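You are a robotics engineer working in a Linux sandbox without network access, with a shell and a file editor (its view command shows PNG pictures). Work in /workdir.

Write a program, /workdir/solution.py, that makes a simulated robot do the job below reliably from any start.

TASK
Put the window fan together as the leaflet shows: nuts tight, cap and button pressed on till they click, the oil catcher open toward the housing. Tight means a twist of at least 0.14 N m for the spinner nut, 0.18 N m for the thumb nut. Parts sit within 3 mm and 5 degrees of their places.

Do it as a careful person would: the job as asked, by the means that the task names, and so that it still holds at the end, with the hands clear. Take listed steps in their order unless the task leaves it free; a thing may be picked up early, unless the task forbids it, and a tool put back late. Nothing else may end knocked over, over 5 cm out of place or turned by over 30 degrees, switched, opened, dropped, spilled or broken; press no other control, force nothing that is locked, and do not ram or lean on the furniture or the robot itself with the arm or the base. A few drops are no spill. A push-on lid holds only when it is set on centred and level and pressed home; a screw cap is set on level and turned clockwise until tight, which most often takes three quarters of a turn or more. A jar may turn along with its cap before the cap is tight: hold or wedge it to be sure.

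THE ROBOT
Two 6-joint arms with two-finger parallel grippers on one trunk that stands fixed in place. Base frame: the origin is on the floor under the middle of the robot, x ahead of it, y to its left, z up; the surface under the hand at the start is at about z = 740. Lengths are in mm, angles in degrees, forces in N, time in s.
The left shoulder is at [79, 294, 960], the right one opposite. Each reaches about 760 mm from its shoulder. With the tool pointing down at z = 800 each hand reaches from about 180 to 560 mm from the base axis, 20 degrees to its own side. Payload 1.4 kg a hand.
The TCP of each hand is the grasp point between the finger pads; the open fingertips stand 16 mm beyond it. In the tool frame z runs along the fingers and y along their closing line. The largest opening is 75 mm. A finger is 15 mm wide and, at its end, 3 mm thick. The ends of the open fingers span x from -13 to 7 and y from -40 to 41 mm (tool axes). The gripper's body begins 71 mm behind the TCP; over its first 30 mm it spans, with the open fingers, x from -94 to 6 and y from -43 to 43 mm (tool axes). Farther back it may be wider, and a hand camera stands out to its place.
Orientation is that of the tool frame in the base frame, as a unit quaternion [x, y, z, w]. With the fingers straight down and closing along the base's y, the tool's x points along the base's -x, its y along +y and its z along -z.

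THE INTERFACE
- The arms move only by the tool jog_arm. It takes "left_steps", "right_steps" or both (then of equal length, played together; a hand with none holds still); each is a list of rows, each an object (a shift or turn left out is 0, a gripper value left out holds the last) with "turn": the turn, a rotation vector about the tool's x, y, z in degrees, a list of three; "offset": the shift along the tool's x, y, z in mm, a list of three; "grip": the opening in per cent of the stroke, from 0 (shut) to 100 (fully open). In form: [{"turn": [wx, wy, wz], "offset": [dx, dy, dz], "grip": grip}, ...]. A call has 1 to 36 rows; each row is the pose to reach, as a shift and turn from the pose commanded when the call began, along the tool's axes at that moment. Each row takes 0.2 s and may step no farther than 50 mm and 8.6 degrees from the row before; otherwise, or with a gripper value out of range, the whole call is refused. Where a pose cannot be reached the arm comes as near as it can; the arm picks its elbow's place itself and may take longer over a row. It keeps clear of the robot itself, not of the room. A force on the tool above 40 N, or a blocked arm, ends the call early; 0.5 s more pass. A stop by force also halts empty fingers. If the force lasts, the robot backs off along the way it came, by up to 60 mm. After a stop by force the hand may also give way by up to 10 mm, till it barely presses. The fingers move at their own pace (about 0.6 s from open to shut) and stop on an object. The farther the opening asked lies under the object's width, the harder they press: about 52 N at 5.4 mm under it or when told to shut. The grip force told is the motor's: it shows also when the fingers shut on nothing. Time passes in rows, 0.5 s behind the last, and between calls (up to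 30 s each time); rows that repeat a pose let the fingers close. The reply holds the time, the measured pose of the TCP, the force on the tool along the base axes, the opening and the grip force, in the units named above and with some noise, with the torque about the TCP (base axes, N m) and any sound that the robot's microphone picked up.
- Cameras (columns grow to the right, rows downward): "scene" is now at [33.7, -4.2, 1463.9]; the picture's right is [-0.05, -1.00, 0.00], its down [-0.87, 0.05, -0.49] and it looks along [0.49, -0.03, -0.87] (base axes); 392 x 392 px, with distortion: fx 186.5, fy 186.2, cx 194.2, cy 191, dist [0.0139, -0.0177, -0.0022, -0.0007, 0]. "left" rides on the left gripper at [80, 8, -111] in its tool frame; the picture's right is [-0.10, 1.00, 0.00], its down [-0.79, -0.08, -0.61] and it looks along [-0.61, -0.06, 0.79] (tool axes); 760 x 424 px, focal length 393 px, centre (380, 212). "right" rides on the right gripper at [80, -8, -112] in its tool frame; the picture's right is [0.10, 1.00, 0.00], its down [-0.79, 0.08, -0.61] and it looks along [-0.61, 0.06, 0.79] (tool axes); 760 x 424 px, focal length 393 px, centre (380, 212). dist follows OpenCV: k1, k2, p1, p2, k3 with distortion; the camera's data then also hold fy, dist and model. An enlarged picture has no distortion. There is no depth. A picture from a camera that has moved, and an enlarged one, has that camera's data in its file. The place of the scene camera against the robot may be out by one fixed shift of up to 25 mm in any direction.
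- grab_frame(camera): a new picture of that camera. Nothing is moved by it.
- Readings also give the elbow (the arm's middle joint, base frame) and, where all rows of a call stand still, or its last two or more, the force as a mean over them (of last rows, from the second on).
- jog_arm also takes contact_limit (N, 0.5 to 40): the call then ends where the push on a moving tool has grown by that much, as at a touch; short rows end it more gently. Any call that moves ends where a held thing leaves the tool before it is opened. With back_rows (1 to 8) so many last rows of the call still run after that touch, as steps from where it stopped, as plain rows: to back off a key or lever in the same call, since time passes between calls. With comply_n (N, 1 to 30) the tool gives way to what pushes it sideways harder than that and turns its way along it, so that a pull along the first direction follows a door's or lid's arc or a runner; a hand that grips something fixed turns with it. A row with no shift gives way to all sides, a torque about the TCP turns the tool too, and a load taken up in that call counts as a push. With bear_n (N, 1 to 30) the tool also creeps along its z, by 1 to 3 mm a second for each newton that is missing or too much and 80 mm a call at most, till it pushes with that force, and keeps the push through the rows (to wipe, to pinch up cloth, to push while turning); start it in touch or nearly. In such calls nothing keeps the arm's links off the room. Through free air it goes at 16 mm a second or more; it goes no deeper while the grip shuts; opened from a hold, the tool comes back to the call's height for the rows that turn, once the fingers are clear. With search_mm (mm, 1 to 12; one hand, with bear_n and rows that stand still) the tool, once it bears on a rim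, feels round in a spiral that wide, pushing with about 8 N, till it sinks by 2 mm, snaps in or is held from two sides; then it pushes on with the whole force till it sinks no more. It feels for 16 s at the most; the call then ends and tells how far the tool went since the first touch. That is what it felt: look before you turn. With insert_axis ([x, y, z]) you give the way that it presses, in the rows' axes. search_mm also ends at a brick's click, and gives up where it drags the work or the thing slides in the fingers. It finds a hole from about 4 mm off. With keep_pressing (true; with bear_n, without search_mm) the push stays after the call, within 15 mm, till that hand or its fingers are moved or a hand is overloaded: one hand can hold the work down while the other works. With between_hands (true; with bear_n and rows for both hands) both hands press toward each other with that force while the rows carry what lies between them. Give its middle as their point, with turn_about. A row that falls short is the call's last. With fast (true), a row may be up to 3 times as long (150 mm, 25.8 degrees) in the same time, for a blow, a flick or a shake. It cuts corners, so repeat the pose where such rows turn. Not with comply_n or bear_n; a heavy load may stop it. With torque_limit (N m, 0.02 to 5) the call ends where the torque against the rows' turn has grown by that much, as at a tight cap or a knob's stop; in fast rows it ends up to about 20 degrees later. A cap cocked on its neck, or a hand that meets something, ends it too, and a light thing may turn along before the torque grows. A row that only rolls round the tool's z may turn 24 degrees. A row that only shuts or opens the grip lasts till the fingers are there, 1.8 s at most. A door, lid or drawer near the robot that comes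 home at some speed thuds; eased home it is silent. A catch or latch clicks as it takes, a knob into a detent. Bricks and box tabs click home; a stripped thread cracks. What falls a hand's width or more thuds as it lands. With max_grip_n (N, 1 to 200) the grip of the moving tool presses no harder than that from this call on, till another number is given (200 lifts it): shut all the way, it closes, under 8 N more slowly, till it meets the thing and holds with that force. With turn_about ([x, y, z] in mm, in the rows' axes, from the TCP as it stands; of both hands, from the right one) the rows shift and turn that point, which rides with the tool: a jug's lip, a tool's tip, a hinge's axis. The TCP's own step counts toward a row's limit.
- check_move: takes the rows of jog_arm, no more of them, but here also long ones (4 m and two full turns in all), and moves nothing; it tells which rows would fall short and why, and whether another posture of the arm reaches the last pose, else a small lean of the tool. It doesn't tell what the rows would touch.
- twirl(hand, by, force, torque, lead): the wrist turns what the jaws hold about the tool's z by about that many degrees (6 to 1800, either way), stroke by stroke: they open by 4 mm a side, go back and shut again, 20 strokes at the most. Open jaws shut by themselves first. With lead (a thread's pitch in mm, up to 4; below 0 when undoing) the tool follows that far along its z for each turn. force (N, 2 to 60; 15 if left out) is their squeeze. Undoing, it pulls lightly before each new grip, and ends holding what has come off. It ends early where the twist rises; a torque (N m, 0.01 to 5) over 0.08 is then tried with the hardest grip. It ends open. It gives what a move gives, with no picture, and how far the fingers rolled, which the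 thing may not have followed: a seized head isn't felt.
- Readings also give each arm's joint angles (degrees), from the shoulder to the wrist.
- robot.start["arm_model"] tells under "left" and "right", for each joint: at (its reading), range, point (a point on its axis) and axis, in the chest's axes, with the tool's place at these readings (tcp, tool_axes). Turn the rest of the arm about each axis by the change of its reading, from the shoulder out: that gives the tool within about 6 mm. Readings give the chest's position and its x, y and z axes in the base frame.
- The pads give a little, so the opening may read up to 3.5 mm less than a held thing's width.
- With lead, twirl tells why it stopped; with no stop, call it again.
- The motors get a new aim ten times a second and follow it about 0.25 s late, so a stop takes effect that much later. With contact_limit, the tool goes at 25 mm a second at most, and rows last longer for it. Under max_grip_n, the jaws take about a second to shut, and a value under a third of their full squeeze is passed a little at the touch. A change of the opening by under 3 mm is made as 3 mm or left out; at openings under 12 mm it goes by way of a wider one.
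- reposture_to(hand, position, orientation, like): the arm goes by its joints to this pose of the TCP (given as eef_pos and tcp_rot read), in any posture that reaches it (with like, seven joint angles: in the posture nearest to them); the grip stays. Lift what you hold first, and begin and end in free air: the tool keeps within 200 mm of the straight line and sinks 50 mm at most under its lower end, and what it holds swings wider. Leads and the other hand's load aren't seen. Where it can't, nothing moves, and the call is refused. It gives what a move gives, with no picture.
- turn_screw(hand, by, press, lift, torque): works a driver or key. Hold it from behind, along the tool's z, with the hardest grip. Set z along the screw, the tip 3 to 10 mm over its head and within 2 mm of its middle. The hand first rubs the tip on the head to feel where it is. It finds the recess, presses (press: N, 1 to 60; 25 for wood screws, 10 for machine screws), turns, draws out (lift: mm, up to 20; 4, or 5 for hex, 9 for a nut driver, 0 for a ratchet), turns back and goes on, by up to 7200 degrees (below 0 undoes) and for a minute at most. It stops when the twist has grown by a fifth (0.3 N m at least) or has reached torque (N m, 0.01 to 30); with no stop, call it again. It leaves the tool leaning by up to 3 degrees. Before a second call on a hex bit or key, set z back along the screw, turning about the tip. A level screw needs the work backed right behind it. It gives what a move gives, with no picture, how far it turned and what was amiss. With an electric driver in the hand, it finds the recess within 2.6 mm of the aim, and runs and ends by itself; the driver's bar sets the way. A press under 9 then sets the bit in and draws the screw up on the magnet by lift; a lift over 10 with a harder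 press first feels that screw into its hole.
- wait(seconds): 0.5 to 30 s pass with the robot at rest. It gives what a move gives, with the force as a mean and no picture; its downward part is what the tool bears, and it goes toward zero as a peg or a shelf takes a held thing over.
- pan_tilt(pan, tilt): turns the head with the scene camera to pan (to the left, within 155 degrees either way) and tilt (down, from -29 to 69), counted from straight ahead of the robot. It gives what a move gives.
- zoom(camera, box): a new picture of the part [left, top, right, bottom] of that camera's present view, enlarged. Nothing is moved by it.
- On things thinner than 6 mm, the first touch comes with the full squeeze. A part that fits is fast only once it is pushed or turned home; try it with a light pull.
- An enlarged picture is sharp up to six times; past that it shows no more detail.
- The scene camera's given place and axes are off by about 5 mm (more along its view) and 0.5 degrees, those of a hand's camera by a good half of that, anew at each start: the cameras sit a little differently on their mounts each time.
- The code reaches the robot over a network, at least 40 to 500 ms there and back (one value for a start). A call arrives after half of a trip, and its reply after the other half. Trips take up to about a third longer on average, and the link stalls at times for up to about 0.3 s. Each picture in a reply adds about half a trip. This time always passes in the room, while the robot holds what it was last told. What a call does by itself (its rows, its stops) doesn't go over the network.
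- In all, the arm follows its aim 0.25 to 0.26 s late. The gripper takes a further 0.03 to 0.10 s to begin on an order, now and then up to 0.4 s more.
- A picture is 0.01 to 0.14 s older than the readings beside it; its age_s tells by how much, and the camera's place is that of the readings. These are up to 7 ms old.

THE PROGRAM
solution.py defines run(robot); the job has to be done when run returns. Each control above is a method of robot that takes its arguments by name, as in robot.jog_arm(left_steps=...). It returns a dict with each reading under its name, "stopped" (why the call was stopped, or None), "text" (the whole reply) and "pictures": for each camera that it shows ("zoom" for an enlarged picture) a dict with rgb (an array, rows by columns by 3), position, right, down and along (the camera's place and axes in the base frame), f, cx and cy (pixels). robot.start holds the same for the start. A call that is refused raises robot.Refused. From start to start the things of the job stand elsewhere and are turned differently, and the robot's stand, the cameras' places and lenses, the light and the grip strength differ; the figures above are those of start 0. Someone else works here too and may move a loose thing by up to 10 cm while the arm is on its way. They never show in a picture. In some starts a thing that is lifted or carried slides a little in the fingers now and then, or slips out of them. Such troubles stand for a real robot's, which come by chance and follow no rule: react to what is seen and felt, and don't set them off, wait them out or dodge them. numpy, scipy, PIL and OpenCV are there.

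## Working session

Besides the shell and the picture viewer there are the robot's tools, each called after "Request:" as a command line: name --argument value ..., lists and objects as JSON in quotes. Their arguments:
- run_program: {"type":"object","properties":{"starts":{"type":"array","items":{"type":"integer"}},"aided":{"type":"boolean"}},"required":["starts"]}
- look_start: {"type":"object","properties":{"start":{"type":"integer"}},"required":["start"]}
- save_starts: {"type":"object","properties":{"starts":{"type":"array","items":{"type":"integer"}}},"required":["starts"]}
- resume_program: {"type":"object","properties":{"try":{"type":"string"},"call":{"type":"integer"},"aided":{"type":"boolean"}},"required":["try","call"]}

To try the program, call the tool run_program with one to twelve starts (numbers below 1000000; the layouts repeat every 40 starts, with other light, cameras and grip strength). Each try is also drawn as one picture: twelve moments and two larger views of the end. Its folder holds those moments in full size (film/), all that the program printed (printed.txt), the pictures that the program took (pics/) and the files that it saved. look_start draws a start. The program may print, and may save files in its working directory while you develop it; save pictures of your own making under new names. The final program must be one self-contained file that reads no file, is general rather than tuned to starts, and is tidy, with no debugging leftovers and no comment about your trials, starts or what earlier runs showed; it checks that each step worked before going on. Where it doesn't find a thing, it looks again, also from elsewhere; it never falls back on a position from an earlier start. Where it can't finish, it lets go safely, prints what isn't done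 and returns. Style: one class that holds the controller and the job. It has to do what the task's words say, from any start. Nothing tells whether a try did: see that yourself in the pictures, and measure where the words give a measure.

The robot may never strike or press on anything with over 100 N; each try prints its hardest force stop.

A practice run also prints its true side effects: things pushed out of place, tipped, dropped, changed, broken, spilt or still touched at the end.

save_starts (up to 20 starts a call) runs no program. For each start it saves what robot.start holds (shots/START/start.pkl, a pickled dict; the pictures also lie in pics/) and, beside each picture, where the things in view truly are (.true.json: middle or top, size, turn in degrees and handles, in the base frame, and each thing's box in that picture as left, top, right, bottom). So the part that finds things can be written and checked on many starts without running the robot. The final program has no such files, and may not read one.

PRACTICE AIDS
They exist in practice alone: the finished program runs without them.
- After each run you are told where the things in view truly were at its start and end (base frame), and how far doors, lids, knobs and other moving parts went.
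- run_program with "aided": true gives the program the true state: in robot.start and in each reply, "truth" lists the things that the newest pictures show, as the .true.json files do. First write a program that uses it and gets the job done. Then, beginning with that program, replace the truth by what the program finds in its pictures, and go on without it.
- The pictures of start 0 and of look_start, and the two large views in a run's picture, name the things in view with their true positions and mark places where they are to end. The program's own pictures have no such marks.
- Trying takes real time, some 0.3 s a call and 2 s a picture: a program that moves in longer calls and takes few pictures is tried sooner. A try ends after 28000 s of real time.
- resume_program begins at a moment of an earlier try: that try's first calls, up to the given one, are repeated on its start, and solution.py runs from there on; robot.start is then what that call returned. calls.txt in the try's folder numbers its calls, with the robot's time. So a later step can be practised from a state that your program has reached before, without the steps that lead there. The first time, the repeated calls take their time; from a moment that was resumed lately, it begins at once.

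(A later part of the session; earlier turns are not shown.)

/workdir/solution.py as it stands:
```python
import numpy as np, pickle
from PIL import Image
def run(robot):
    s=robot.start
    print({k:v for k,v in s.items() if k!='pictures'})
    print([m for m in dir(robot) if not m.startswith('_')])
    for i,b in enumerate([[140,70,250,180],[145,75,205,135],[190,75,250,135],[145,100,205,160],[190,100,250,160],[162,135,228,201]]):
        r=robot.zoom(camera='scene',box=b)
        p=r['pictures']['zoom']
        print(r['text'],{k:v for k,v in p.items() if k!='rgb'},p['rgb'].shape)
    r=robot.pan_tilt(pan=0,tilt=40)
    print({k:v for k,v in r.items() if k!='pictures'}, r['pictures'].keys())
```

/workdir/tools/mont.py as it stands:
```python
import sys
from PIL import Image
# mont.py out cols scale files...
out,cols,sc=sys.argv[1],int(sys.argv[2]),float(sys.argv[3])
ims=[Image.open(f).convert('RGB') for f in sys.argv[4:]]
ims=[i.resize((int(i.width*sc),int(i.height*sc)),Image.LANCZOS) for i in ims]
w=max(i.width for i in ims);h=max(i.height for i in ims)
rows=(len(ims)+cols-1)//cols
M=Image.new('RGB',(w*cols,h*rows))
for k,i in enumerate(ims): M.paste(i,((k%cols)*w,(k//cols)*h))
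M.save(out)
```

View /workdir/tmp/a.png

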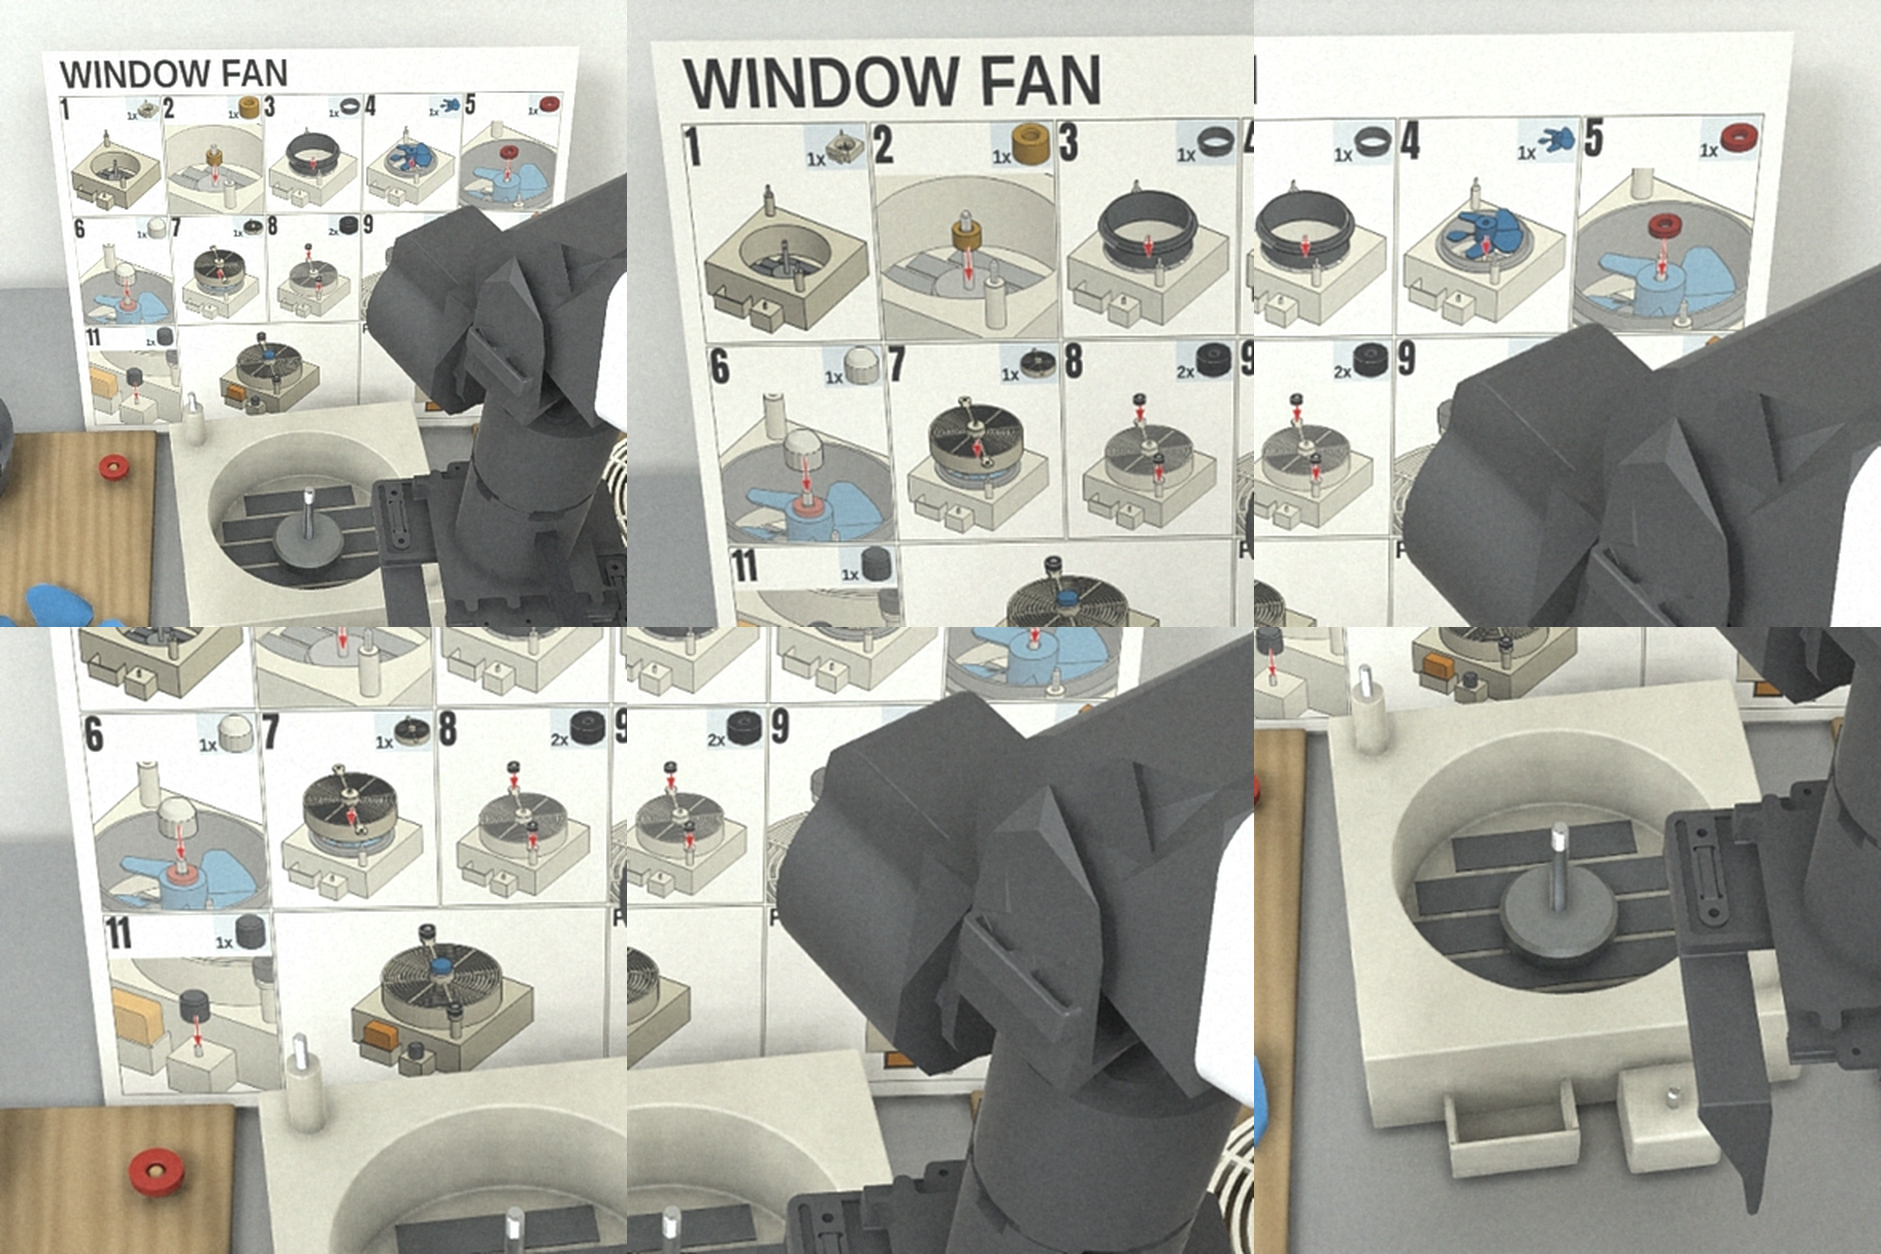

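```bash
cd /workdir; cat > tools/lay.py <<'E'
import json,sys,glob
ab={'window fan housing':'H','brass spacer':'sp','grease ring':'ring','fan wheel':'whl','red washer':'wsh','fan guard':'grd','oil catcher':'oil','spinner nut':'spin','thumb nut':'tn','guard cap':'cap','speed button':'btn','fan wheel board':'WB','fan guard board':'GB'}
sizes={}
for s in range(20):
    T={}
    for c in ['scene','left','right']:
        for t in json.load(open(f'shots/{s}/pics/000_{c}.true.json'))['things']:
            T[(t['name'],tuple(t['centre']))]=t
    print(s,' '.join(f"{ab.get(t['name'],t['name'])}({t['centre'][0]:.0f},{t['centre'][1]:.0f},{t['centre'][2]:.0f}|{t['yaw']:.0f}{'/%d'%t['tilt'] if t['tilt'] else ''})" for t in T.values()))
    for t in T.values(): sizes.setdefault(t['name'],{}).setdefault(tuple(t['size']),[]).append(s)
for k,v in sizes.items(): print(k,v)
E
python3 tools/lay.py
python3 - <<'E'
from PIL import Image
M=Image.new('RGB',(4*480,5*340))
for s in range(20):
    i=Image.open(f'/workdir/shots/{s}/pics/000_scene.png').crop((75,80,315,250)).resize((480,340),Image.LANCZOS)
    M.paste(i,((s%4)*480,(s//4)*340))
M.save('/workdir/tmp/a.png')
E
```

```text
0 H(567,-35,799|-84) sp(263,256,746|-143) ring(681,306,776|-109) whl(477,181,765|-90) wsh(674,135,760|-90) grd(589,-365,780|95) oil(353,356,753|-93/90) spin(364,-190,753|22) tn(390,-240,752|-101/46) tn(414,-296,758|109) cap(342,-347,746|89) btn(493,-197,760|70) WB(564,240,751|-90) GB(564,-330,745|-90)
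1 H(544,-95,799|-90) sp(313,276,746|-175) ring(678,275,776|-90) whl(428,133,765|-54) wsh(680,89,760|-89) grd(633,-357,780|-89) oil(484,318,775|-35) spin(408,-236,759|111/31) tn(482,-264,758|-125) tn(398,-412,753|-82/90) cap(483,-409,756|-155) btn(374,-506,750|176) GB(578,-378,745|-89)
2 H(550,39,799|-87) sp(518,224,756|-169) ring(638,456,776|-172) whl(376,306,762|110/7) wsh(674,235,760|-90) grd(618,-357,780|133) oil(476,481,775|-20) spin(493,-117,763|-136) tn(390,-125,752|-80/47) tn(345,-186,748|-69) cap(392,-243,754|69/27) btn(370,-368,750|129) red lacquer tray(434,-685,749|-90) GB(564,-230,745|-90) WB(564,340,751|-90)
3 H(558,-53,799|-88) sp(312,348,746|73) ring(673,355,774|-74/6) whl(350,189,759|159/6) wsh(674,133,760|-90) grd(621,-313,780|-90) oil(515,179,775|99) spin(412,-204,763|-12) tn(340,-243,748|-1) tn(467,-400,758|31) cap(356,-450,746|-122) btn(451,-278,760|-70) WB(563,237,751|-90) GB(566,-333,745|-90)
4 H(563,-4,799|-86) sp(422,413,756|-54) ring(630,439,775|15/7) whl(495,197,765|93) wsh(674,185,760|-90) grd(608,-306,780|92) oil(365,222,765|63) spin(425,-158,763|-178) tn(342,-303,748|-79) tn(468,-201,758|-90) cap(422,-385,756|-176) btn(371,-182,750|-1) GB(564,-280,745|-90) WB(564,290,751|-90) red lacquer tray(434,-735,749|-90)
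5 H(568,-130,799|-91) sp(277,51,746|39) ring(694,208,776|165) whl(444,89,765|0) wsh(674,35,760|-90) grd(619,-410,780|-90) oil(414,265,775|45) spin(481,-280,759|-103/30) tn(353,-441,748|89) tn(514,-554,758|-75) cap(447,-393,756|-60) btn(359,-324,750|-90) GB(564,-430,745|-90) WB(564,140,751|-90)
6 H(553,12,799|-87) sp(413,404,756|-31) ring(661,381,776|-132) whl(421,233,765|160) grd(636,-337,780|-178) oil(494,391,775|-89) spin(405,-286,763|31) tn(371,-153,748|70) tn(342,-369,748|32) cap(490,-286,756|130) btn(340,-213,750|-170) red lacquer tray(434,-735,749|-90) GB(568,-263,745|-89) WB(560,307,751|-89)
7 H(550,-77,799|87) sp(274,183,746|14) ring(629,230,776|-90) whl(477,131,765|-90) wsh(674,85,760|-90) grd(619,-360,780|-90) oil(365,56,765|-167) spin(409,-230,759|-11/29) tn(493,-442,758|1) tn(375,-444,753|-86/90) cap(323,-351,746|66) btn(493,-383,760|150) GB(564,-380,745|-90) WB(564,190,751|-90)
8 H(648,-34,799|-88) sp(523,365,756|77) ring(771,343,776|140) whl(444,207,759|-141/5) wsh(776,155,760|-90) grd(723,-290,780|-90) oil(469,358,765|-129) spin(482,-314,753|-68) tn(455,-231,748|90) tn(450,-399,748|102) cap(546,-459,753|-23/25) btn(575,-229,760|170)
9 H(553,-158,799|-95) sp(511,61,756|-61) ring(669,215,776|172) whl(363,64,761|-84/6) wsh(674,35,760|-90) grd(619,-410,780|-90) oil(354,204,753|-75/90) spin(483,-395,763|-146) tn(418,-580,752|35/42) tn(381,-286,748|156) cap(324,-319,746|177) btn(357,-454,750|-11) WB(564,140,751|-90) GB(564,-430,745|-90)
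10 H(541,-154,799|88) sp(477,194,756|64) ring(735,187,775|179/7) whl(477,81,765|-90) wsh(674,35,760|-90) grd(660,-506,780|16) oil(355,54,765|34) spin(454,-444,763|-174) tn(378,-353,748|-12) tn(360,-301,748|2) cap(417,-576,754|-4/30) btn(352,-496,750|151) WB(564,140,751|-90)
11 H(602,-100,799|-90) ring(750,256,776|21) whl(418,196,761|-30/6) wsh(724,85,760|-90) grd(669,-360,780|-90) oil(420,336,765|72) spin(390,-287,753|88) tn(406,-497,748|64) tn(498,-321,758|150) cap(409,-380,746|104) btn(534,-259,760|174) WB(614,190,751|-90) GB(614,-380,745|-90)
12 H(544,-95,799|-90) sp(315,286,746|21) ring(656,266,776|117) whl(412,139,765|142) grd(658,-463,780|81) oil(438,330,775|-25) spin(366,-322,753|86) tn(358,-274,748|102) tn(510,-397,758|171) cap(427,-524,753|-111/25) btn(450,-262,760|84) GB(579,-369,745|-88)
13 H(544,-95,799|-90) sp(410,288,756|-80) ring(659,316,775|162/7) whl(415,123,765|33) wsh(674,85,760|-90) grd(637,-455,780|-1) oil(497,374,753|-9/90) spin(505,-440,763|111) tn(377,-277,748|-54) tn(451,-229,752|-152/41) cap(401,-498,756|140) btn(348,-435,750|142) WB(564,190,751|-90) GB(564,-380,745|-90)
14 H(551,5,799|-91) sp(358,149,746|81) ring(703,364,775|82/7) whl(484,301,765|178) wsh(673,183,760|-89) grd(625,-263,780|-89) oil(354,276,765|95) spin(438,-232,763|94) tn(495,-266,758|29) tn(360,-155,748|155) cap(465,-424,756|-108) btn(422,-336,760|-98) WB(561,286,751|-89) GB(570,-284,745|-89) red lacquer tray(434,-735,749|-90)
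15 H(594,-95,799|-90) sp(353,147,746|-49) ring(716,237,776|-175) whl(477,110,765|82) wsh(724,85,760|-90) grd(717,-465,779|-87/6) oil(549,275,775|-90) spin(429,-474,753|-130) tn(408,-330,748|-145) tn(416,-262,748|71) cap(503,-488,756|-146) btn(564,-219,752|178/90) WB(614,190,751|-90)
16 H(554,47,799|-92) sp(248,306,746|-86) ring(727,370,776|-171) whl(394,271,764|172/8) wsh(680,214,760|-89) grd(686,-304,780|8) oil(493,441,775|38) spin(493,-307,763|5) tn(354,-226,748|129) tn(464,-362,758|-134) cap(363,-163,746|83) btn(486,-183,760|-109) red lacquer tray(434,-685,749|-90) GB(575,-252,745|-89) WB(569,318,751|-89)
17 H(566,-36,799|-98) sp(244,132,746|-115) ring(680,373,773|96/6) whl(448,208,765|3) wsh(674,138,760|-90) grd(620,-307,780|-90) oil(447,401,771|47/15) spin(363,-208,753|-117) tn(408,-453,758|-44) tn(382,-396,748|131) cap(443,-255,756|81) btn(375,-331,752|92/89) WB(564,243,751|-90) GB(565,-327,745|-90) red lacquer tray(434,-785,749|-90)
18 H(565,-67,799|-89) sp(306,116,746|62) ring(686,263,776|-84) whl(459,144,765|-88) wsh(657,105,760|-88) grd(646,-450,780|132) oil(398,323,775|-2) spin(480,-244,763|99) tn(455,-347,758|167) tn(408,-391,758|48) cap(471,-465,756|118) btn(353,-272,750|-60) GB(564,-364,745|-88) WB(543,206,751|-88)
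19 H(664,48,799|-94) sp(387,388,746|-145) ring(715,361,776|-89) whl(565,260,765|-89) wsh(762,217,760|-89) grd(699,-201,780|97) oil(513,388,775|107) spin(474,-317,753|-103) tn(526,-311,758|-147) tn(547,-379,758|-87) cap(439,-133,746|-119) btn(449,-210,750|170) red lacquer tray(534,-685,749|-90)
window fan housing {(210.0, 252.0, 119.0): [0, 1, 2, 3, 4, 5, 6, 7, 8, 9, 10, 11, 12, 13, 14, 15, 16, 17, 18, 19]}
brass spacer {(22.0, 22.0, 12.0): [0, 1, 2, 3, 4, 5, 6, 7, 8, 9, 10, 12, 13, 14, 15, 16, 17, 18, 19]}
grease ring {(178.0, 178.0, 52.0): [0, 1, 2, 3, 4, 5, 6, 7, 8, 9, 10, 11, 12, 13, 14, 15, 16, 17, 18, 19]}
fan wheel {(140.0, 140.0, 30.0): [0, 1, 2, 3, 4, 5, 6, 7, 8, 9, 10, 11, 12, 13, 14, 15, 16, 17, 18, 19]}
red washer {(26.0, 26.0, 5.0): [0, 1, 2, 3, 4, 5, 7, 8, 9, 10, 11, 13, 14, 15, 16, 17, 18, 19]}
fan guard {(193.0, 193.0, 60.0): [0, 1, 2, 3, 4, 5, 6, 7, 8, 9, 10, 11, 12, 13, 14, 15, 16, 17, 18, 19]}
oil catcher {(50.0, 26.0, 50.0): [0, 1, 2, 3, 4, 5, 6, 7, 8, 9, 10, 11, 12, 13, 14, 15, 16, 17, 18, 19]}
spinner nut {(32.0, 32.0, 26.0): [0, 1, 2, 3, 4, 5, 6, 7, 8, 9, 10, 11, 12, 13, 14, 15, 16, 17, 18, 19]}
thumb nut {(27.0, 27.0, 16.0): [0, 0, 1, 1, 2, 2, 3, 3, 4, 4, 5, 5, 6, 6, 7, 7, 8, 8, 9, 9, 10, 10, 11, 11, 12, 12, 13, 13, 14, 14, 15, 15, 16, 16, 17, 17, 18, 18, 19, 19]}
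guard cap {(34.0, 34.0, 13.0): [0, 1, 2, 3, 4, 5, 6, 7, 8, 9, 10, 11, 12, 13, 14, 15, 16, 17, 18, 19]}
speed button {(25.0, 25.0, 20.0): [0, 1, 2, 3, 4, 5, 6, 7, 8, 9, 10, 11, 12, 13, 14, 15, 16, 17, 18, 19]}
fan wheel board {(280.0, 330.0, 22.0): [0, 2, 3, 4, 5, 6, 7, 9, 10, 11, 13, 14, 15, 16, 17, 18]}
fan guard board {(280.0, 330.0, 10.0): [0, 1, 2, 3, 4, 5, 6, 7, 9, 11, 12, 13, 14, 16, 17, 18]}
red lacquer tray {(215.0, 245.0, 18.0): [2, 4, 6, 14, 16, 17, 19]}
```

View /workdir/tmp/a.png

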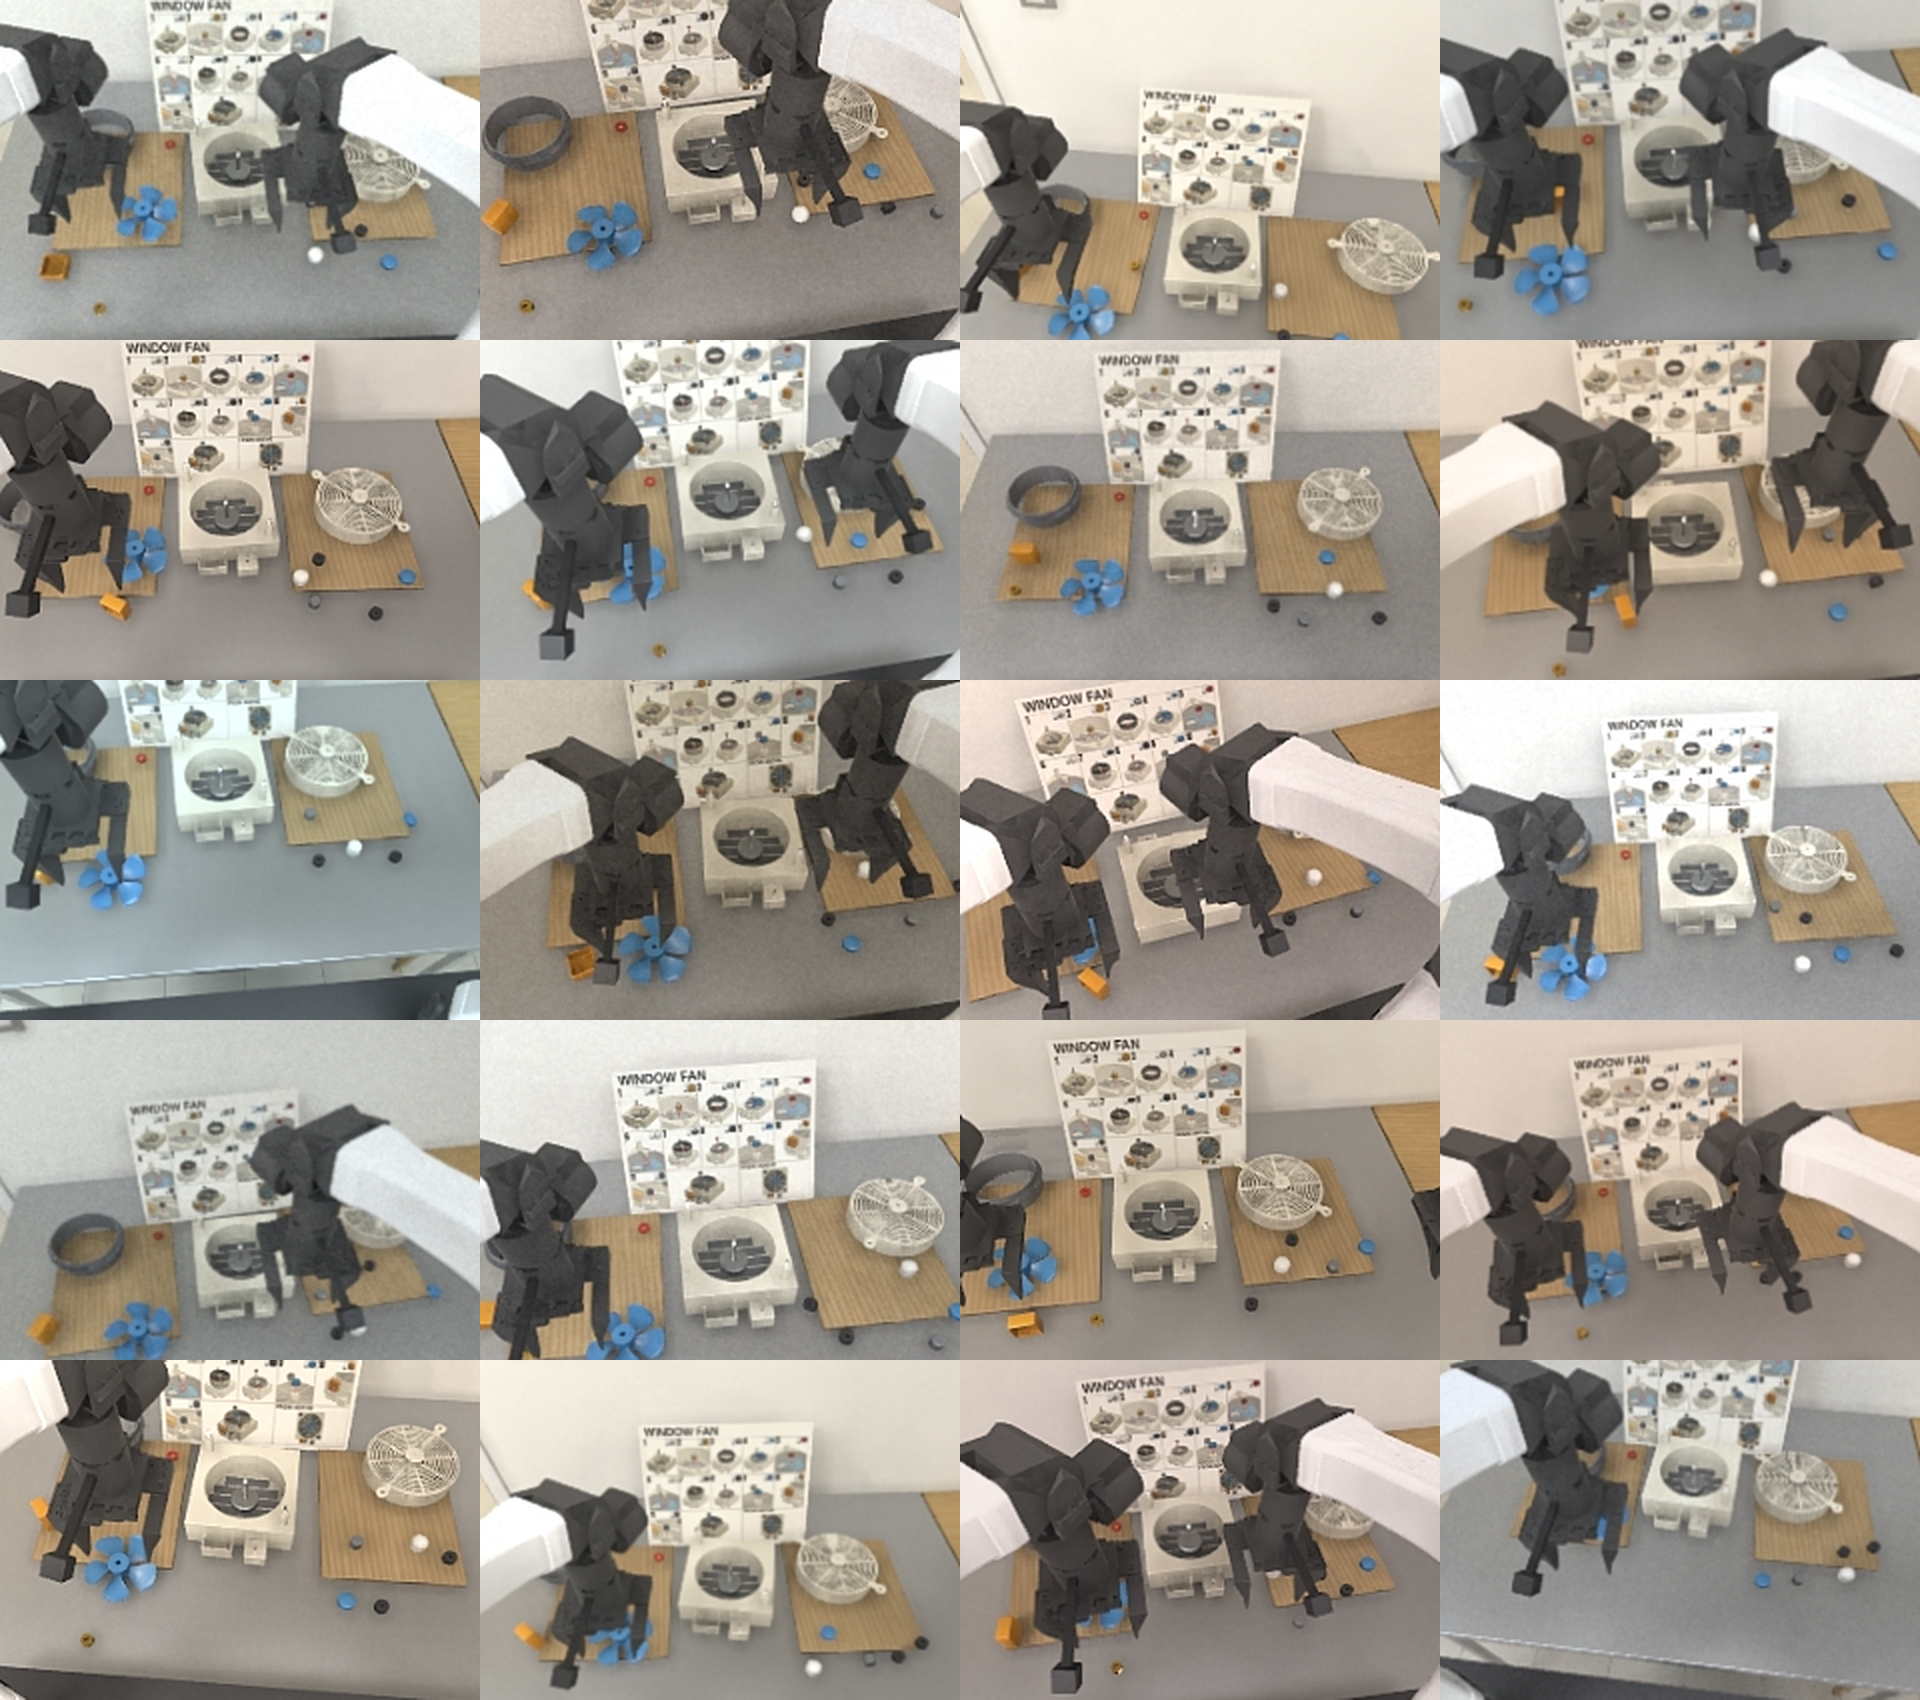

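```bash
cd /workdir; df -h . | tail -1; python3 - <<'E'
import pickle,numpy as np
np.set_printoptions(precision=2,suppress=True,linewidth=200)
for s in range(20):
    S=pickle.load(open(f'shots/{s}/start.pkl','rb'))
    p=S['pictures']['scene']
    print(s,S['left_eef_pos'],S['right_eef_pos'],S['head pan, tilt'],p['position'],p['f'],p['rgb'].shape[:2],S['pictures']['left']['f'],S['pictures']['right']['f'],S['pictures']['left']['rgb'].shape[:2],S['chest position'],'dist' in S['pictures']['left'])
E
mkdir -p dev; cat > dev/base0.py <<'E'
import numpy as np, pickle, time
from scipy.spatial.transform import Rotation as Rot
np.set_printoptions(precision=2,suppress=True,linewidth=200)
def down(yaw=0,tilt=0,roll=0):
    """tool down; tilt: fingers lean outward along azimuth yaw; roll about the tool's z"""
    return (Rot.from_euler('z',yaw,degrees=True)*Rot.from_euler('y',180-tilt,degrees=True)*Rot.from_euler('z',roll,degrees=True)).as_matrix()
class B:
    def __init__(s,robot):
        s.robot=robot; s.r=dict(robot.start); s.log=[('start',{},s.strip(robot.start))]; s.n=0
    def strip(s,r):
        r=dict(r); r['pictures']={k:{a:b for a,b in v.items() if a!='rgb'} for k,v in r.get('pictures',{}).items()}
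        return r
    def call(s,name,**kw):
        r=getattr(s.robot,name)(**kw); s.n+=1
        s.log.append((name,kw,s.strip(r))); s.r.update(r)
        return r
    def save(s): pickle.dump(s.log,open('log.pkl','wb'))
    def pose(s,h): return np.array(s.r[h+'_eef_pos']),Rot.from_quat(s.r[h+'_tcp_rot']).as_matrix()
    def extra(s,r): return [l for l in r['text'].split('\n') if l.split(':')[0] not in s.robot.start]
    def goto(s,h,p,R=None,grip=None,step=45,hold=0,**kw):
        p0,R0=s.pose(h)
        if R is None: R=R0
        d=R0.T@(np.array(p,float)-p0); w=Rot.from_matrix(R0.T@R).as_rotvec(degrees=True)
        n=int(max(1,np.ceil(np.linalg.norm(d)/step),np.ceil(np.linalg.norm(w)/8)))
        rows=[dict(offset=(d*min(k,n)/n).tolist(),turn=(w*min(k,n)/n).tolist()) for k in range(1,n+1+hold)]
        if grip is not None: rows[0]['grip']=grip
        r=s.call('jog_arm',**{h+'_steps':rows},**kw)
        p1,R1=s.pose(h)
        print(s.n,h,'->',np.array(p,float),'err',p1-p,Rot.from_matrix(R1@R.T).as_rotvec(degrees=True),'F',r[h+'_contact_force'],r['stopped'],s.extra(r),list(r['pictures']))
        return r
E
cat > dev/e1.py <<'E'
def run(robot):
    b=B(robot); t0=time.time()
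    b.goto('left',[230,480,1000],down(30))
    b.goto('right',[230,-480,1000],down(-30))
    b.goto('left',[230,480,1000],down(30))
    b.goto('right',[230,-480,1000],down(-30))
    print(time.time()-t0)
    b.call('grab_frame',camera='scene')
    for bx in [[190,75,250,135],[185,100,245,160],[162,135,228,201],[105,125,171,191],[95,170,161,236],[228,135,294,201],[220,170,286,236]]:
        b.call('zoom',camera='scene',box=bx)
    print(time.time()-t0)
    b.goto('right',[600,-120,1020],down(10,50))
    b.call('grab_frame',camera='right')
    b.goto('right',[640,-120,950],down(10,50))
    b.call('grab_frame',camera='right')
    b.goto('right',[540,-365,900],down(0,10))
    b.call('grab_frame',camera='right')
    b.goto('right',[480,-365,840],down(0,10))
    b.call('grab_frame',camera='right')
    b.goto('right',[420,-70,860],down(20,10))
    b.call('grab_frame',camera='right')
    b.goto('right',[560,-40,900],down(20,25))
    b.call('grab_frame',camera='right')
    b.goto('right',[350,-220,820],down(0,0))
    b.call('grab_frame',camera='right')
    b.goto('right',[330,-347,800],down(0,0))
    b.call('grab_frame',camera='right')
    b.goto('left',[263,256,800],down(0,0))
    b.call('grab_frame',camera='left')
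    b.goto('left',[353,356,830],down(0,0))
    b.call('grab_frame',camera='left')
    b.goto('left',[477,181,850],down(0,0))
    b.call('grab_frame',camera='left')
    b.goto('left',[640,140,820],down(-15,35))
    b.call('grab_frame',camera='left')
    b.goto('left',[570,306,880],down(0,30))
    b.call('grab_frame',camera='left')
    print(time.time()-t0)
    b.save()
E
cat dev/base0.py dev/e1.py > solution.py
```

```text
/dev/vda        252G  1.4G   80G   2% /
0 [338.6, 202.9, 984.3] [310.6, -121.3, 983.9] [-3.0, 60.7] [  33.7   -4.2 1463.9] 186.5 (392, 392) 393.0 393.0 (424, 760) [-0.1, 0.1, 960.0] False
1 [270.7, 449.3, 1007.7] [299.1, -147.2, 1008.8] [-9.7, 61.3] [  31.7  -13.3 1463. ] 213.1 (392, 392) 393.0 393.0 (424, 760) [-0.1, -0.1, 960.1] False
2 [287.8, 271.6, 1022.5] [299.9, -400.2, 979.7] [7.3, 49.9] [  48.8   12.1 1480.5] 185.9 (392, 392) 393.0 393.0 (424, 760) [-0.1, 0.1, 959.8] False
3 [304.0, 143.7, 983.4] [301.7, -128.2, 984.8] [-4.6, 60.2] [  34.3   -6.5 1464.5] 213.8 (392, 392) 393.0 393.0 (424, 760) [-0.0, 0.2, 960.0] False
4 [287.0, 175.8, 1021.1] [273.3, -444.6, 981.0] [-1.6, 59.3] [  36.    -2.3 1465.8] 192.8 (392, 392) 393.0 393.0 (424, 760) [-0.2, -0.2, 960.0] False
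5 [259.1, 82.9, 1020.0] [330.0, -269.9, 983.3] [-9.2, 60.0] [  33.8  -13.  1464.8] 198.9 (392, 392) 393.0 393.0 (424, 760) [0.2, 0.1, 960.1] False
6 [242.2, 488.9, 982.1] [278.1, -438.3, 1007.0] [-0.4, 58.7] [  37.    -0.6 1466.7] 185.4 (392, 392) 393.0 393.0 (424, 760) [0.1, -0.1, 960.0] False
7 [266.3, 60.7, 985.2] [318.8, -234.2, 1014.5] [-7.2, 58.4] [  36.7  -10.5 1467.1] 206.7 (392, 392) 393.0 393.0 (424, 760) [-0.0, 0.3, 960.0] False
8 [293.7, 158.2, 1024.9] [271.2, -453.6, 1007.1] [-5.1, 64.6] [  27.1   -6.5 1458.7] 195.3 (392, 392) 393.0 393.0 (424, 760) [-0.1, 0.1, 960.2] False
9 [270.4, 59.6, 983.7] [317.7, -234.1, 1007.8] [-8.0, 60.0] [  34.1  -11.2 1464.8] 200.8 (392, 392) 393.0 393.0 (424, 760) [0.1, -0.0, 960.0] False
10 [271.5, 45.6, 985.3] [287.6, -169.2, 984.1] [-17.8, 58.2] [  33.7  -25.6 1467.4] 204.2 (392, 392) 393.0 393.0 (424, 760) [0.1, 0.0, 959.9] False
11 [296.0, 156.3, 984.0] [261.8, -460.6, 980.5] [-4.4, 53.5] [  44.4   -6.9 1474.6] 193.6 (392, 392) 393.0 393.0 (424, 760) [-0.0, -0.1, 959.9] False
12 [268.4, 452.2, 980.4] [302.3, -152.9, 1019.6] [-7.8, 51.7] [  46.2  -12.6 1477.4] 185.7 (392, 392) 393.0 393.0 (424, 760) [-0.0, 0.1, 960.1] False
13 [299.9, 149.9, 983.2] [262.9, -460.6, 981.7] [-6.2, 51.6] [  46.7  -10.1 1477.7] 220.8 (392, 392) 393.0 393.0 (424, 760) [-0.0, -0.0, 960.1] False
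14 [310.1, 245.1, 982.8] [289.0, -424.9, 980.7] [-5.7, 57.4] [  38.5   -8.4 1468.6] 200.5 (392, 392) 393.0 393.0 (424, 760) [0.1, 0.1, 960.1] False
15 [303.8, 137.6, 984.1] [296.2, -153.3, 983.7] [-9.2, 55.5] [  40.7  -14.1 1471.5] 185.4 (392, 392) 393.0 393.0 (424, 760) [-0.2, -0.1, 960.1] False
16 [280.4, 186.5, 1019.9] [284.2, -424.8, 979.9] [4.4, 63.5] [  29.1    5.8 1460.1] 211.3 (392, 392) 393.0 393.0 (424, 760) [-0.1, -0.0, 960.0] False
17 [296.4, 160.4, 983.3] [267.5, -453.0, 981.7] [-2.2, 53.2] [  45.    -3.5 1475. ] 187.1 (392, 392) 393.0 393.0 (424, 760) [-0.1, -0.0, 960.1] False
18 [257.8, 90.1, 1023.4] [297.5, -152.8, 983.9] [-7.8, 59.4] [  35.1  -11.1 1465.6] 186.7 (392, 392) 393.0 393.0 (424, 760) [-0.1, -0.2, 959.9] False
19 [285.1, 177.7, 1010.9] [280.6, -438.3, 982.4] [8.0, 62.4] [  30.3   10.8 1461.5] 185.1 (392, 392) 393.0 393.0 (424, 760) [-0.0, 0.1, 959.9] False
```

Request:
run_program --starts '[0]' --aided true

```text
start 0: the program ran to its end; ended at 33 s after 38 calls; force stops 0; side effects: none; picture: runs/003_start0/film.png
truly, at the start (base frame, mm): window fan housing middle [567.0, -35.0, 799.0], turned -84.0 degrees; brass spacer middle [263.0, 256.0, 746.0], turned -143.0 degrees; grease ring middle [681.0, 306.0, 776.0], turned -109.0 degrees; fan wheel middle [477.0, 181.0, 765.0], turned -90.0 degrees; red washer middle [674.0, 135.0, 760.0], turned -90.0 degrees; fan guard middle [589.0, -365.0, 780.0], turned 95.0 degrees; oil catcher middle [353.0, 356.0, 753.0], turned -93.0 degrees; spinner nut middle [364.0, -190.0, 753.0], turned 22.0 degrees; thumb nut middle [390.0, -240.0, 752.0], turned -101.0 degrees; thumb nut middle [414.0, -296.0, 758.0], turned 109.0 degrees; guard cap middle [342.0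, -347.0, 746.0], turned 89.0 degrees; speed button middle [493.0, -197.0, 760.0], turned 70.0 degrees; fan wheel board middle [564.0, 240.0, 751.0], turned -90.0 degrees; fan guard board middle [564.0, -330.0, 745.0], turned -90.0 degrees
truly, at the end (base frame, mm): window fan housing middle [567.0, -35.0, 799.0], turned -84.0 degrees; brass spacer middle [263.0, 256.0, 746.0], turned -143.0 degrees; grease ring middle [681.0, 306.0, 776.0], turned -109.0 degrees; fan wheel middle [477.0, 181.0, 765.0], turned -90.0 degrees; red washer middle [674.0, 135.0, 760.0], turned -90.0 degrees; fan guard middle [589.0, -365.0, 780.0], turned 95.0 degrees; oil catcher middle [353.0, 356.0, 753.0], turned -93.0 degrees; spinner nut middle [364.0, -190.0, 753.0], turned 22.0 degrees; thumb nut middle [390.0, -240.0, 752.0], turned -101.0 degrees; thumb nut middle [414.0, -296.0, 758.0], turned 109.0 degrees; guard cap middle [342.0, -347.0, 746.0], turned 89.0 degrees; speed button middle [493.0, -197.0, 760.0], turned 70.0 degrees; fan wheel board middle [564.0, 240.0, 751.0], turned -90.0 degrees; fan guard board middle [564.0, -330.0, 745.0], turned -90.0 degrees; leaflet middle [825.0, -45.0, 873.0], turned -90.0 degrees
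3   0.27] F [-1.9, -1.2, -1.1] None ["left joints allow a turn about the tool's z of: [110.0, -140.0]"] []
4 right -> [ 230. -480. 1000.] err [ 0.   0.2 -0.5] [-0.03 -0.11  0.09] F [-0.4, 0.0, 0.8] None ["right joints allow a turn about the tool's z of: [140.0, -110.0]"] []
2.4991016387939453
4.664646625518799
13 right -> [ 600. -120. 1020.] err [-6.2 -3.5  1.4] [1.17 0.99 0.08] F [-3.9, -2.0, -2.4] None ["right joints allow a turn about the tool's z of: [110.0, -120.0]"] []
15 right -> [ 640. -120.  950.] err [-1.4  6.4  0.5] [-0.09  0.21  0.48] F [-5.8, -1.7, -1.9] None ["right joints allow a turn about the tool's z of: [110.0, -120.0]"] []
17 right -> [ 540. -365.  900.] err [ 5.8 -1.3  4.6] [-0.75 -1.82 -0.64] F [-0.7, 0.5, -0.5] None ["right joints allow a turn about the tool's z of: [130.0, -110.0]"] []
19 right -> [ 480. -365.  840.] err [-3.6  1.  -5.7] [0.21 1.85 0.25] F [3.7, -1.0, -0.9] None ["right joints allow a turn about the tool's z of: [130.0, -110.0]"] []
21 right -> [420. -70. 860.] err [ 5.2 -2.8  7.4] [ 0.91 -1.5   0.41] F [-3.1, -1.9, 1.0] None ["right joints allow a turn about the tool's z of: [110.0, -130.0]"] []
23 right -> [560. -40. 900.] err [-2.1  7.6  2.6] [ 0.08 -0.09 -0.04] F [-2.8, -0.5, 0.2] None ["right joints allow a turn about the tool's z of: [110.0, -130.0]"] []
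25 right -> [ 350. -220.  820.] err [-3.8 -7.3 -6.5] [-1.49  1.6  -0.  ] F [0.8, -0.1, -0.9] None ["right joints allow a turn about the tool's z of: [110.0, -140.0]"] []
27 right -> [ 330. -347.  800.] err [-2.1  1.4  0.4] [ 0.34  0.11 -0.34] F [1.9, 0.7, -0.9] None ["right joints allow a turn about the tool's z of: [130.0, -110.0]"] []
29 left -> [263. 256. 800.] err [-1.5 -2.6  4.7] [-0.8  -0.69 -0.57] F [0.6, 1.4, 1.7] None ["left joints allow a turn about the tool's z of: [110.0, -110.0]"] []
31 left -> [353. 356. 830.] err [-1.6  0.7 -1. ] [0.11 0.   0.34] F [-2.0, -0.5, 0.7] None ["left joints allow a turn about the tool's z of: [110.0, -130.0]"] []
33 left -> [477. 181. 850.] err [-1.2 -0.4  1.4] [-0.46  0.   -0.11] F [-4.5, 1.7, -0.9] None ["left joints allow a turn about the tool's z of: [130.0, -100.0]"] []
35 left -> [640. 140. 820.] err [-1.   3.1 -0.9] [0.71 0.78 0.49] F [-4.9, 2.3, -0.5] None ["left joints allow a turn about the tool's z of: [120.0, -120.0]"] []
37 left -> [570. 306. 880.] err [  4.4  -1.  -15. ] [ 0.17  0.45 -0.19] F [1.3, -0.4, -1.6] None ["left joints allow a turn about the tool's z of: [120.0, -120.0]"] []
20.646047353744507
```

```bash
cd /workdir; d=$(ls -d runs/*|tail -1); cat $d/printed.txt; ls $d/pics/*.png | xargs -n1 basename | tr '\n' ' '
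```

```text
1 left -> [ 230.  480. 1000.] err [ 0.6 -2.4 -2.3] [ 0.42 -0.24  0.02] F [-0.1, -0.5, -0.4] None ["left joints allow a turn about the tool's z of: [110.0, -140.0]"] []
2 right -> [ 230. -480. 1000.] err [0.  1.1 0.7] [-0.58  0.04 -0.49] F [-1.3, 2.8, -1.0] None ["right joints allow a turn about the tool's z of: [140.0, -110.0]"] []
3 left -> [ 230.  480. 1000.] err [0.4 0.7 0.3] [-0.2   0.3   0.27] F [-1.9, -1.2, -1.1] None ["left joints allow a turn about the tool's z of: [110.0, -140.0]"] []
4 right -> [ 230. -480. 1000.] err [ 0.   0.2 -0.5] [-0.03 -0.11  0.09] F [-0.4, 0.0, 0.8] None ["right joints allow a turn about the tool's z of: [140.0, -110.0]"] []
2.4991016387939453
4.664646625518799
13 right -> [ 600. -120. 1020.] err [-6.2 -3.5  1.4] [1.17 0.99 0.08] F [-3.9, -2.0, -2.4] None ["right joints allow a turn about the tool's z of: [110.0, -120.0]"] []
15 right -> [ 640. -120.  950.] err [-1.4  6.4  0.5] [-0.09  0.21  0.48] F [-5.8, -1.7, -1.9] None ["right joints allow a turn about the tool's z of: [110.0, -120.0]"] []
17 right -> [ 540. -365.  900.] err [ 5.8 -1.3  4.6] [-0.75 -1.82 -0.64] F [-0.7, 0.5, -0.5] None ["right joints allow a turn about the tool's z of: [130.0, -110.0]"] []
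19 right -> [ 480. -365.  840.] err [-3.6  1.  -5.7] [0.21 1.85 0.25] F [3.7, -1.0, -0.9] None ["right joints allow a turn about the tool's z of: [130.0, -110.0]"] []
21 right -> [420. -70. 860.] err [ 5.2 -2.8  7.4] [ 0.91 -1.5   0.41] F [-3.1, -1.9, 1.0] None ["right joints allow a turn about the tool's z of: [110.0, -130.0]"] []
23 right -> [560. -40. 900.] err [-2.1  7.6  2.6] [ 0.08 -0.09 -0.04] F [-2.8, -0.5, 0.2] None ["right joints allow a turn about the tool's z of: [110.0, -130.0]"] []
25 right -> [ 350. -220.  820.] err [-3.8 -7.3 -6.5] [-1.49  1.6  -0.  ] F [0.8, -0.1, -0.9] None ["right joints allow a turn about the tool's z of: [110.0, -140.0]"] []
27 right -> [ 330. -347.  800.] err [-2.1  1.4  0.4] [ 0.34  0.11 -0.34] F [1.9, 0.7, -0.9] None ["right joints allow a turn about the tool's z of: [130.0, -110.0]"] []
29 left -> [263. 256. 800.] err [-1.5 -2.6  4.7] [-0.8  -0.69 -0.57] F [0.6, 1.4, 1.7] None ["left joints allow a turn about the tool's z of: [110.0, -110.0]"] []
31 left -> [353. 356. 830.] err [-1.6  0.7 -1. ] [0.11 0.   0.34] F [-2.0, -0.5, 0.7] None ["left joints allow a turn about the tool's z of: [110.0, -130.0]"] []
33 left -> [477. 181. 850.] err [-1.2 -0.4  1.4] [-0.46  0.   -0.11] F [-4.5, 1.7, -0.9] None ["left joints allow a turn about the tool's z of: [130.0, -100.0]"] []
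35 left -> [640. 140. 820.] err [-1.   3.1 -0.9] [0.71 0.78 0.49] F [-4.9, 2.3, -0.5] None ["left joints allow a turn about the tool's z of: [120.0, -120.0]"] []
37 left -> [570. 306. 880.] err [  4.4  -1.  -15. ] [ 0.17  0.45 -0.19] F [1.3, -0.4, -1.6] None ["left joints allow a turn about the tool's z of: [120.0, -120.0]"] []
20.646047353744507
000_left.png 000_right.png 000_scene.png 006_scene.png 007_zoom.png 008_zoom.png 009_zoom.png 010_zoom.png 011_zoom.png 012_zoom.png 013_zoom.png 015_right.png 018_right.png 020_right.png 022_right.png 025_right.png 027_right.png 029_right.png 032_right.png 034_left.png 036_left.png 039_left.png 041_left.png 043_left.png 
```

```bash
cd /workdir; P=runs/003_start0/pics; python3 tools/mont.py tmp/a.png 4 1.25 $P/006_scene.png $P/0*_zoom.png;  python3 tools/mont.py tmp/b.png 2 1.2 $P/0[1-3]*_right.png; python3 tools/mont.py tmp/c.png 2 1.1 $P/0[3-4]*_left.png
```

```text
(no output)
```

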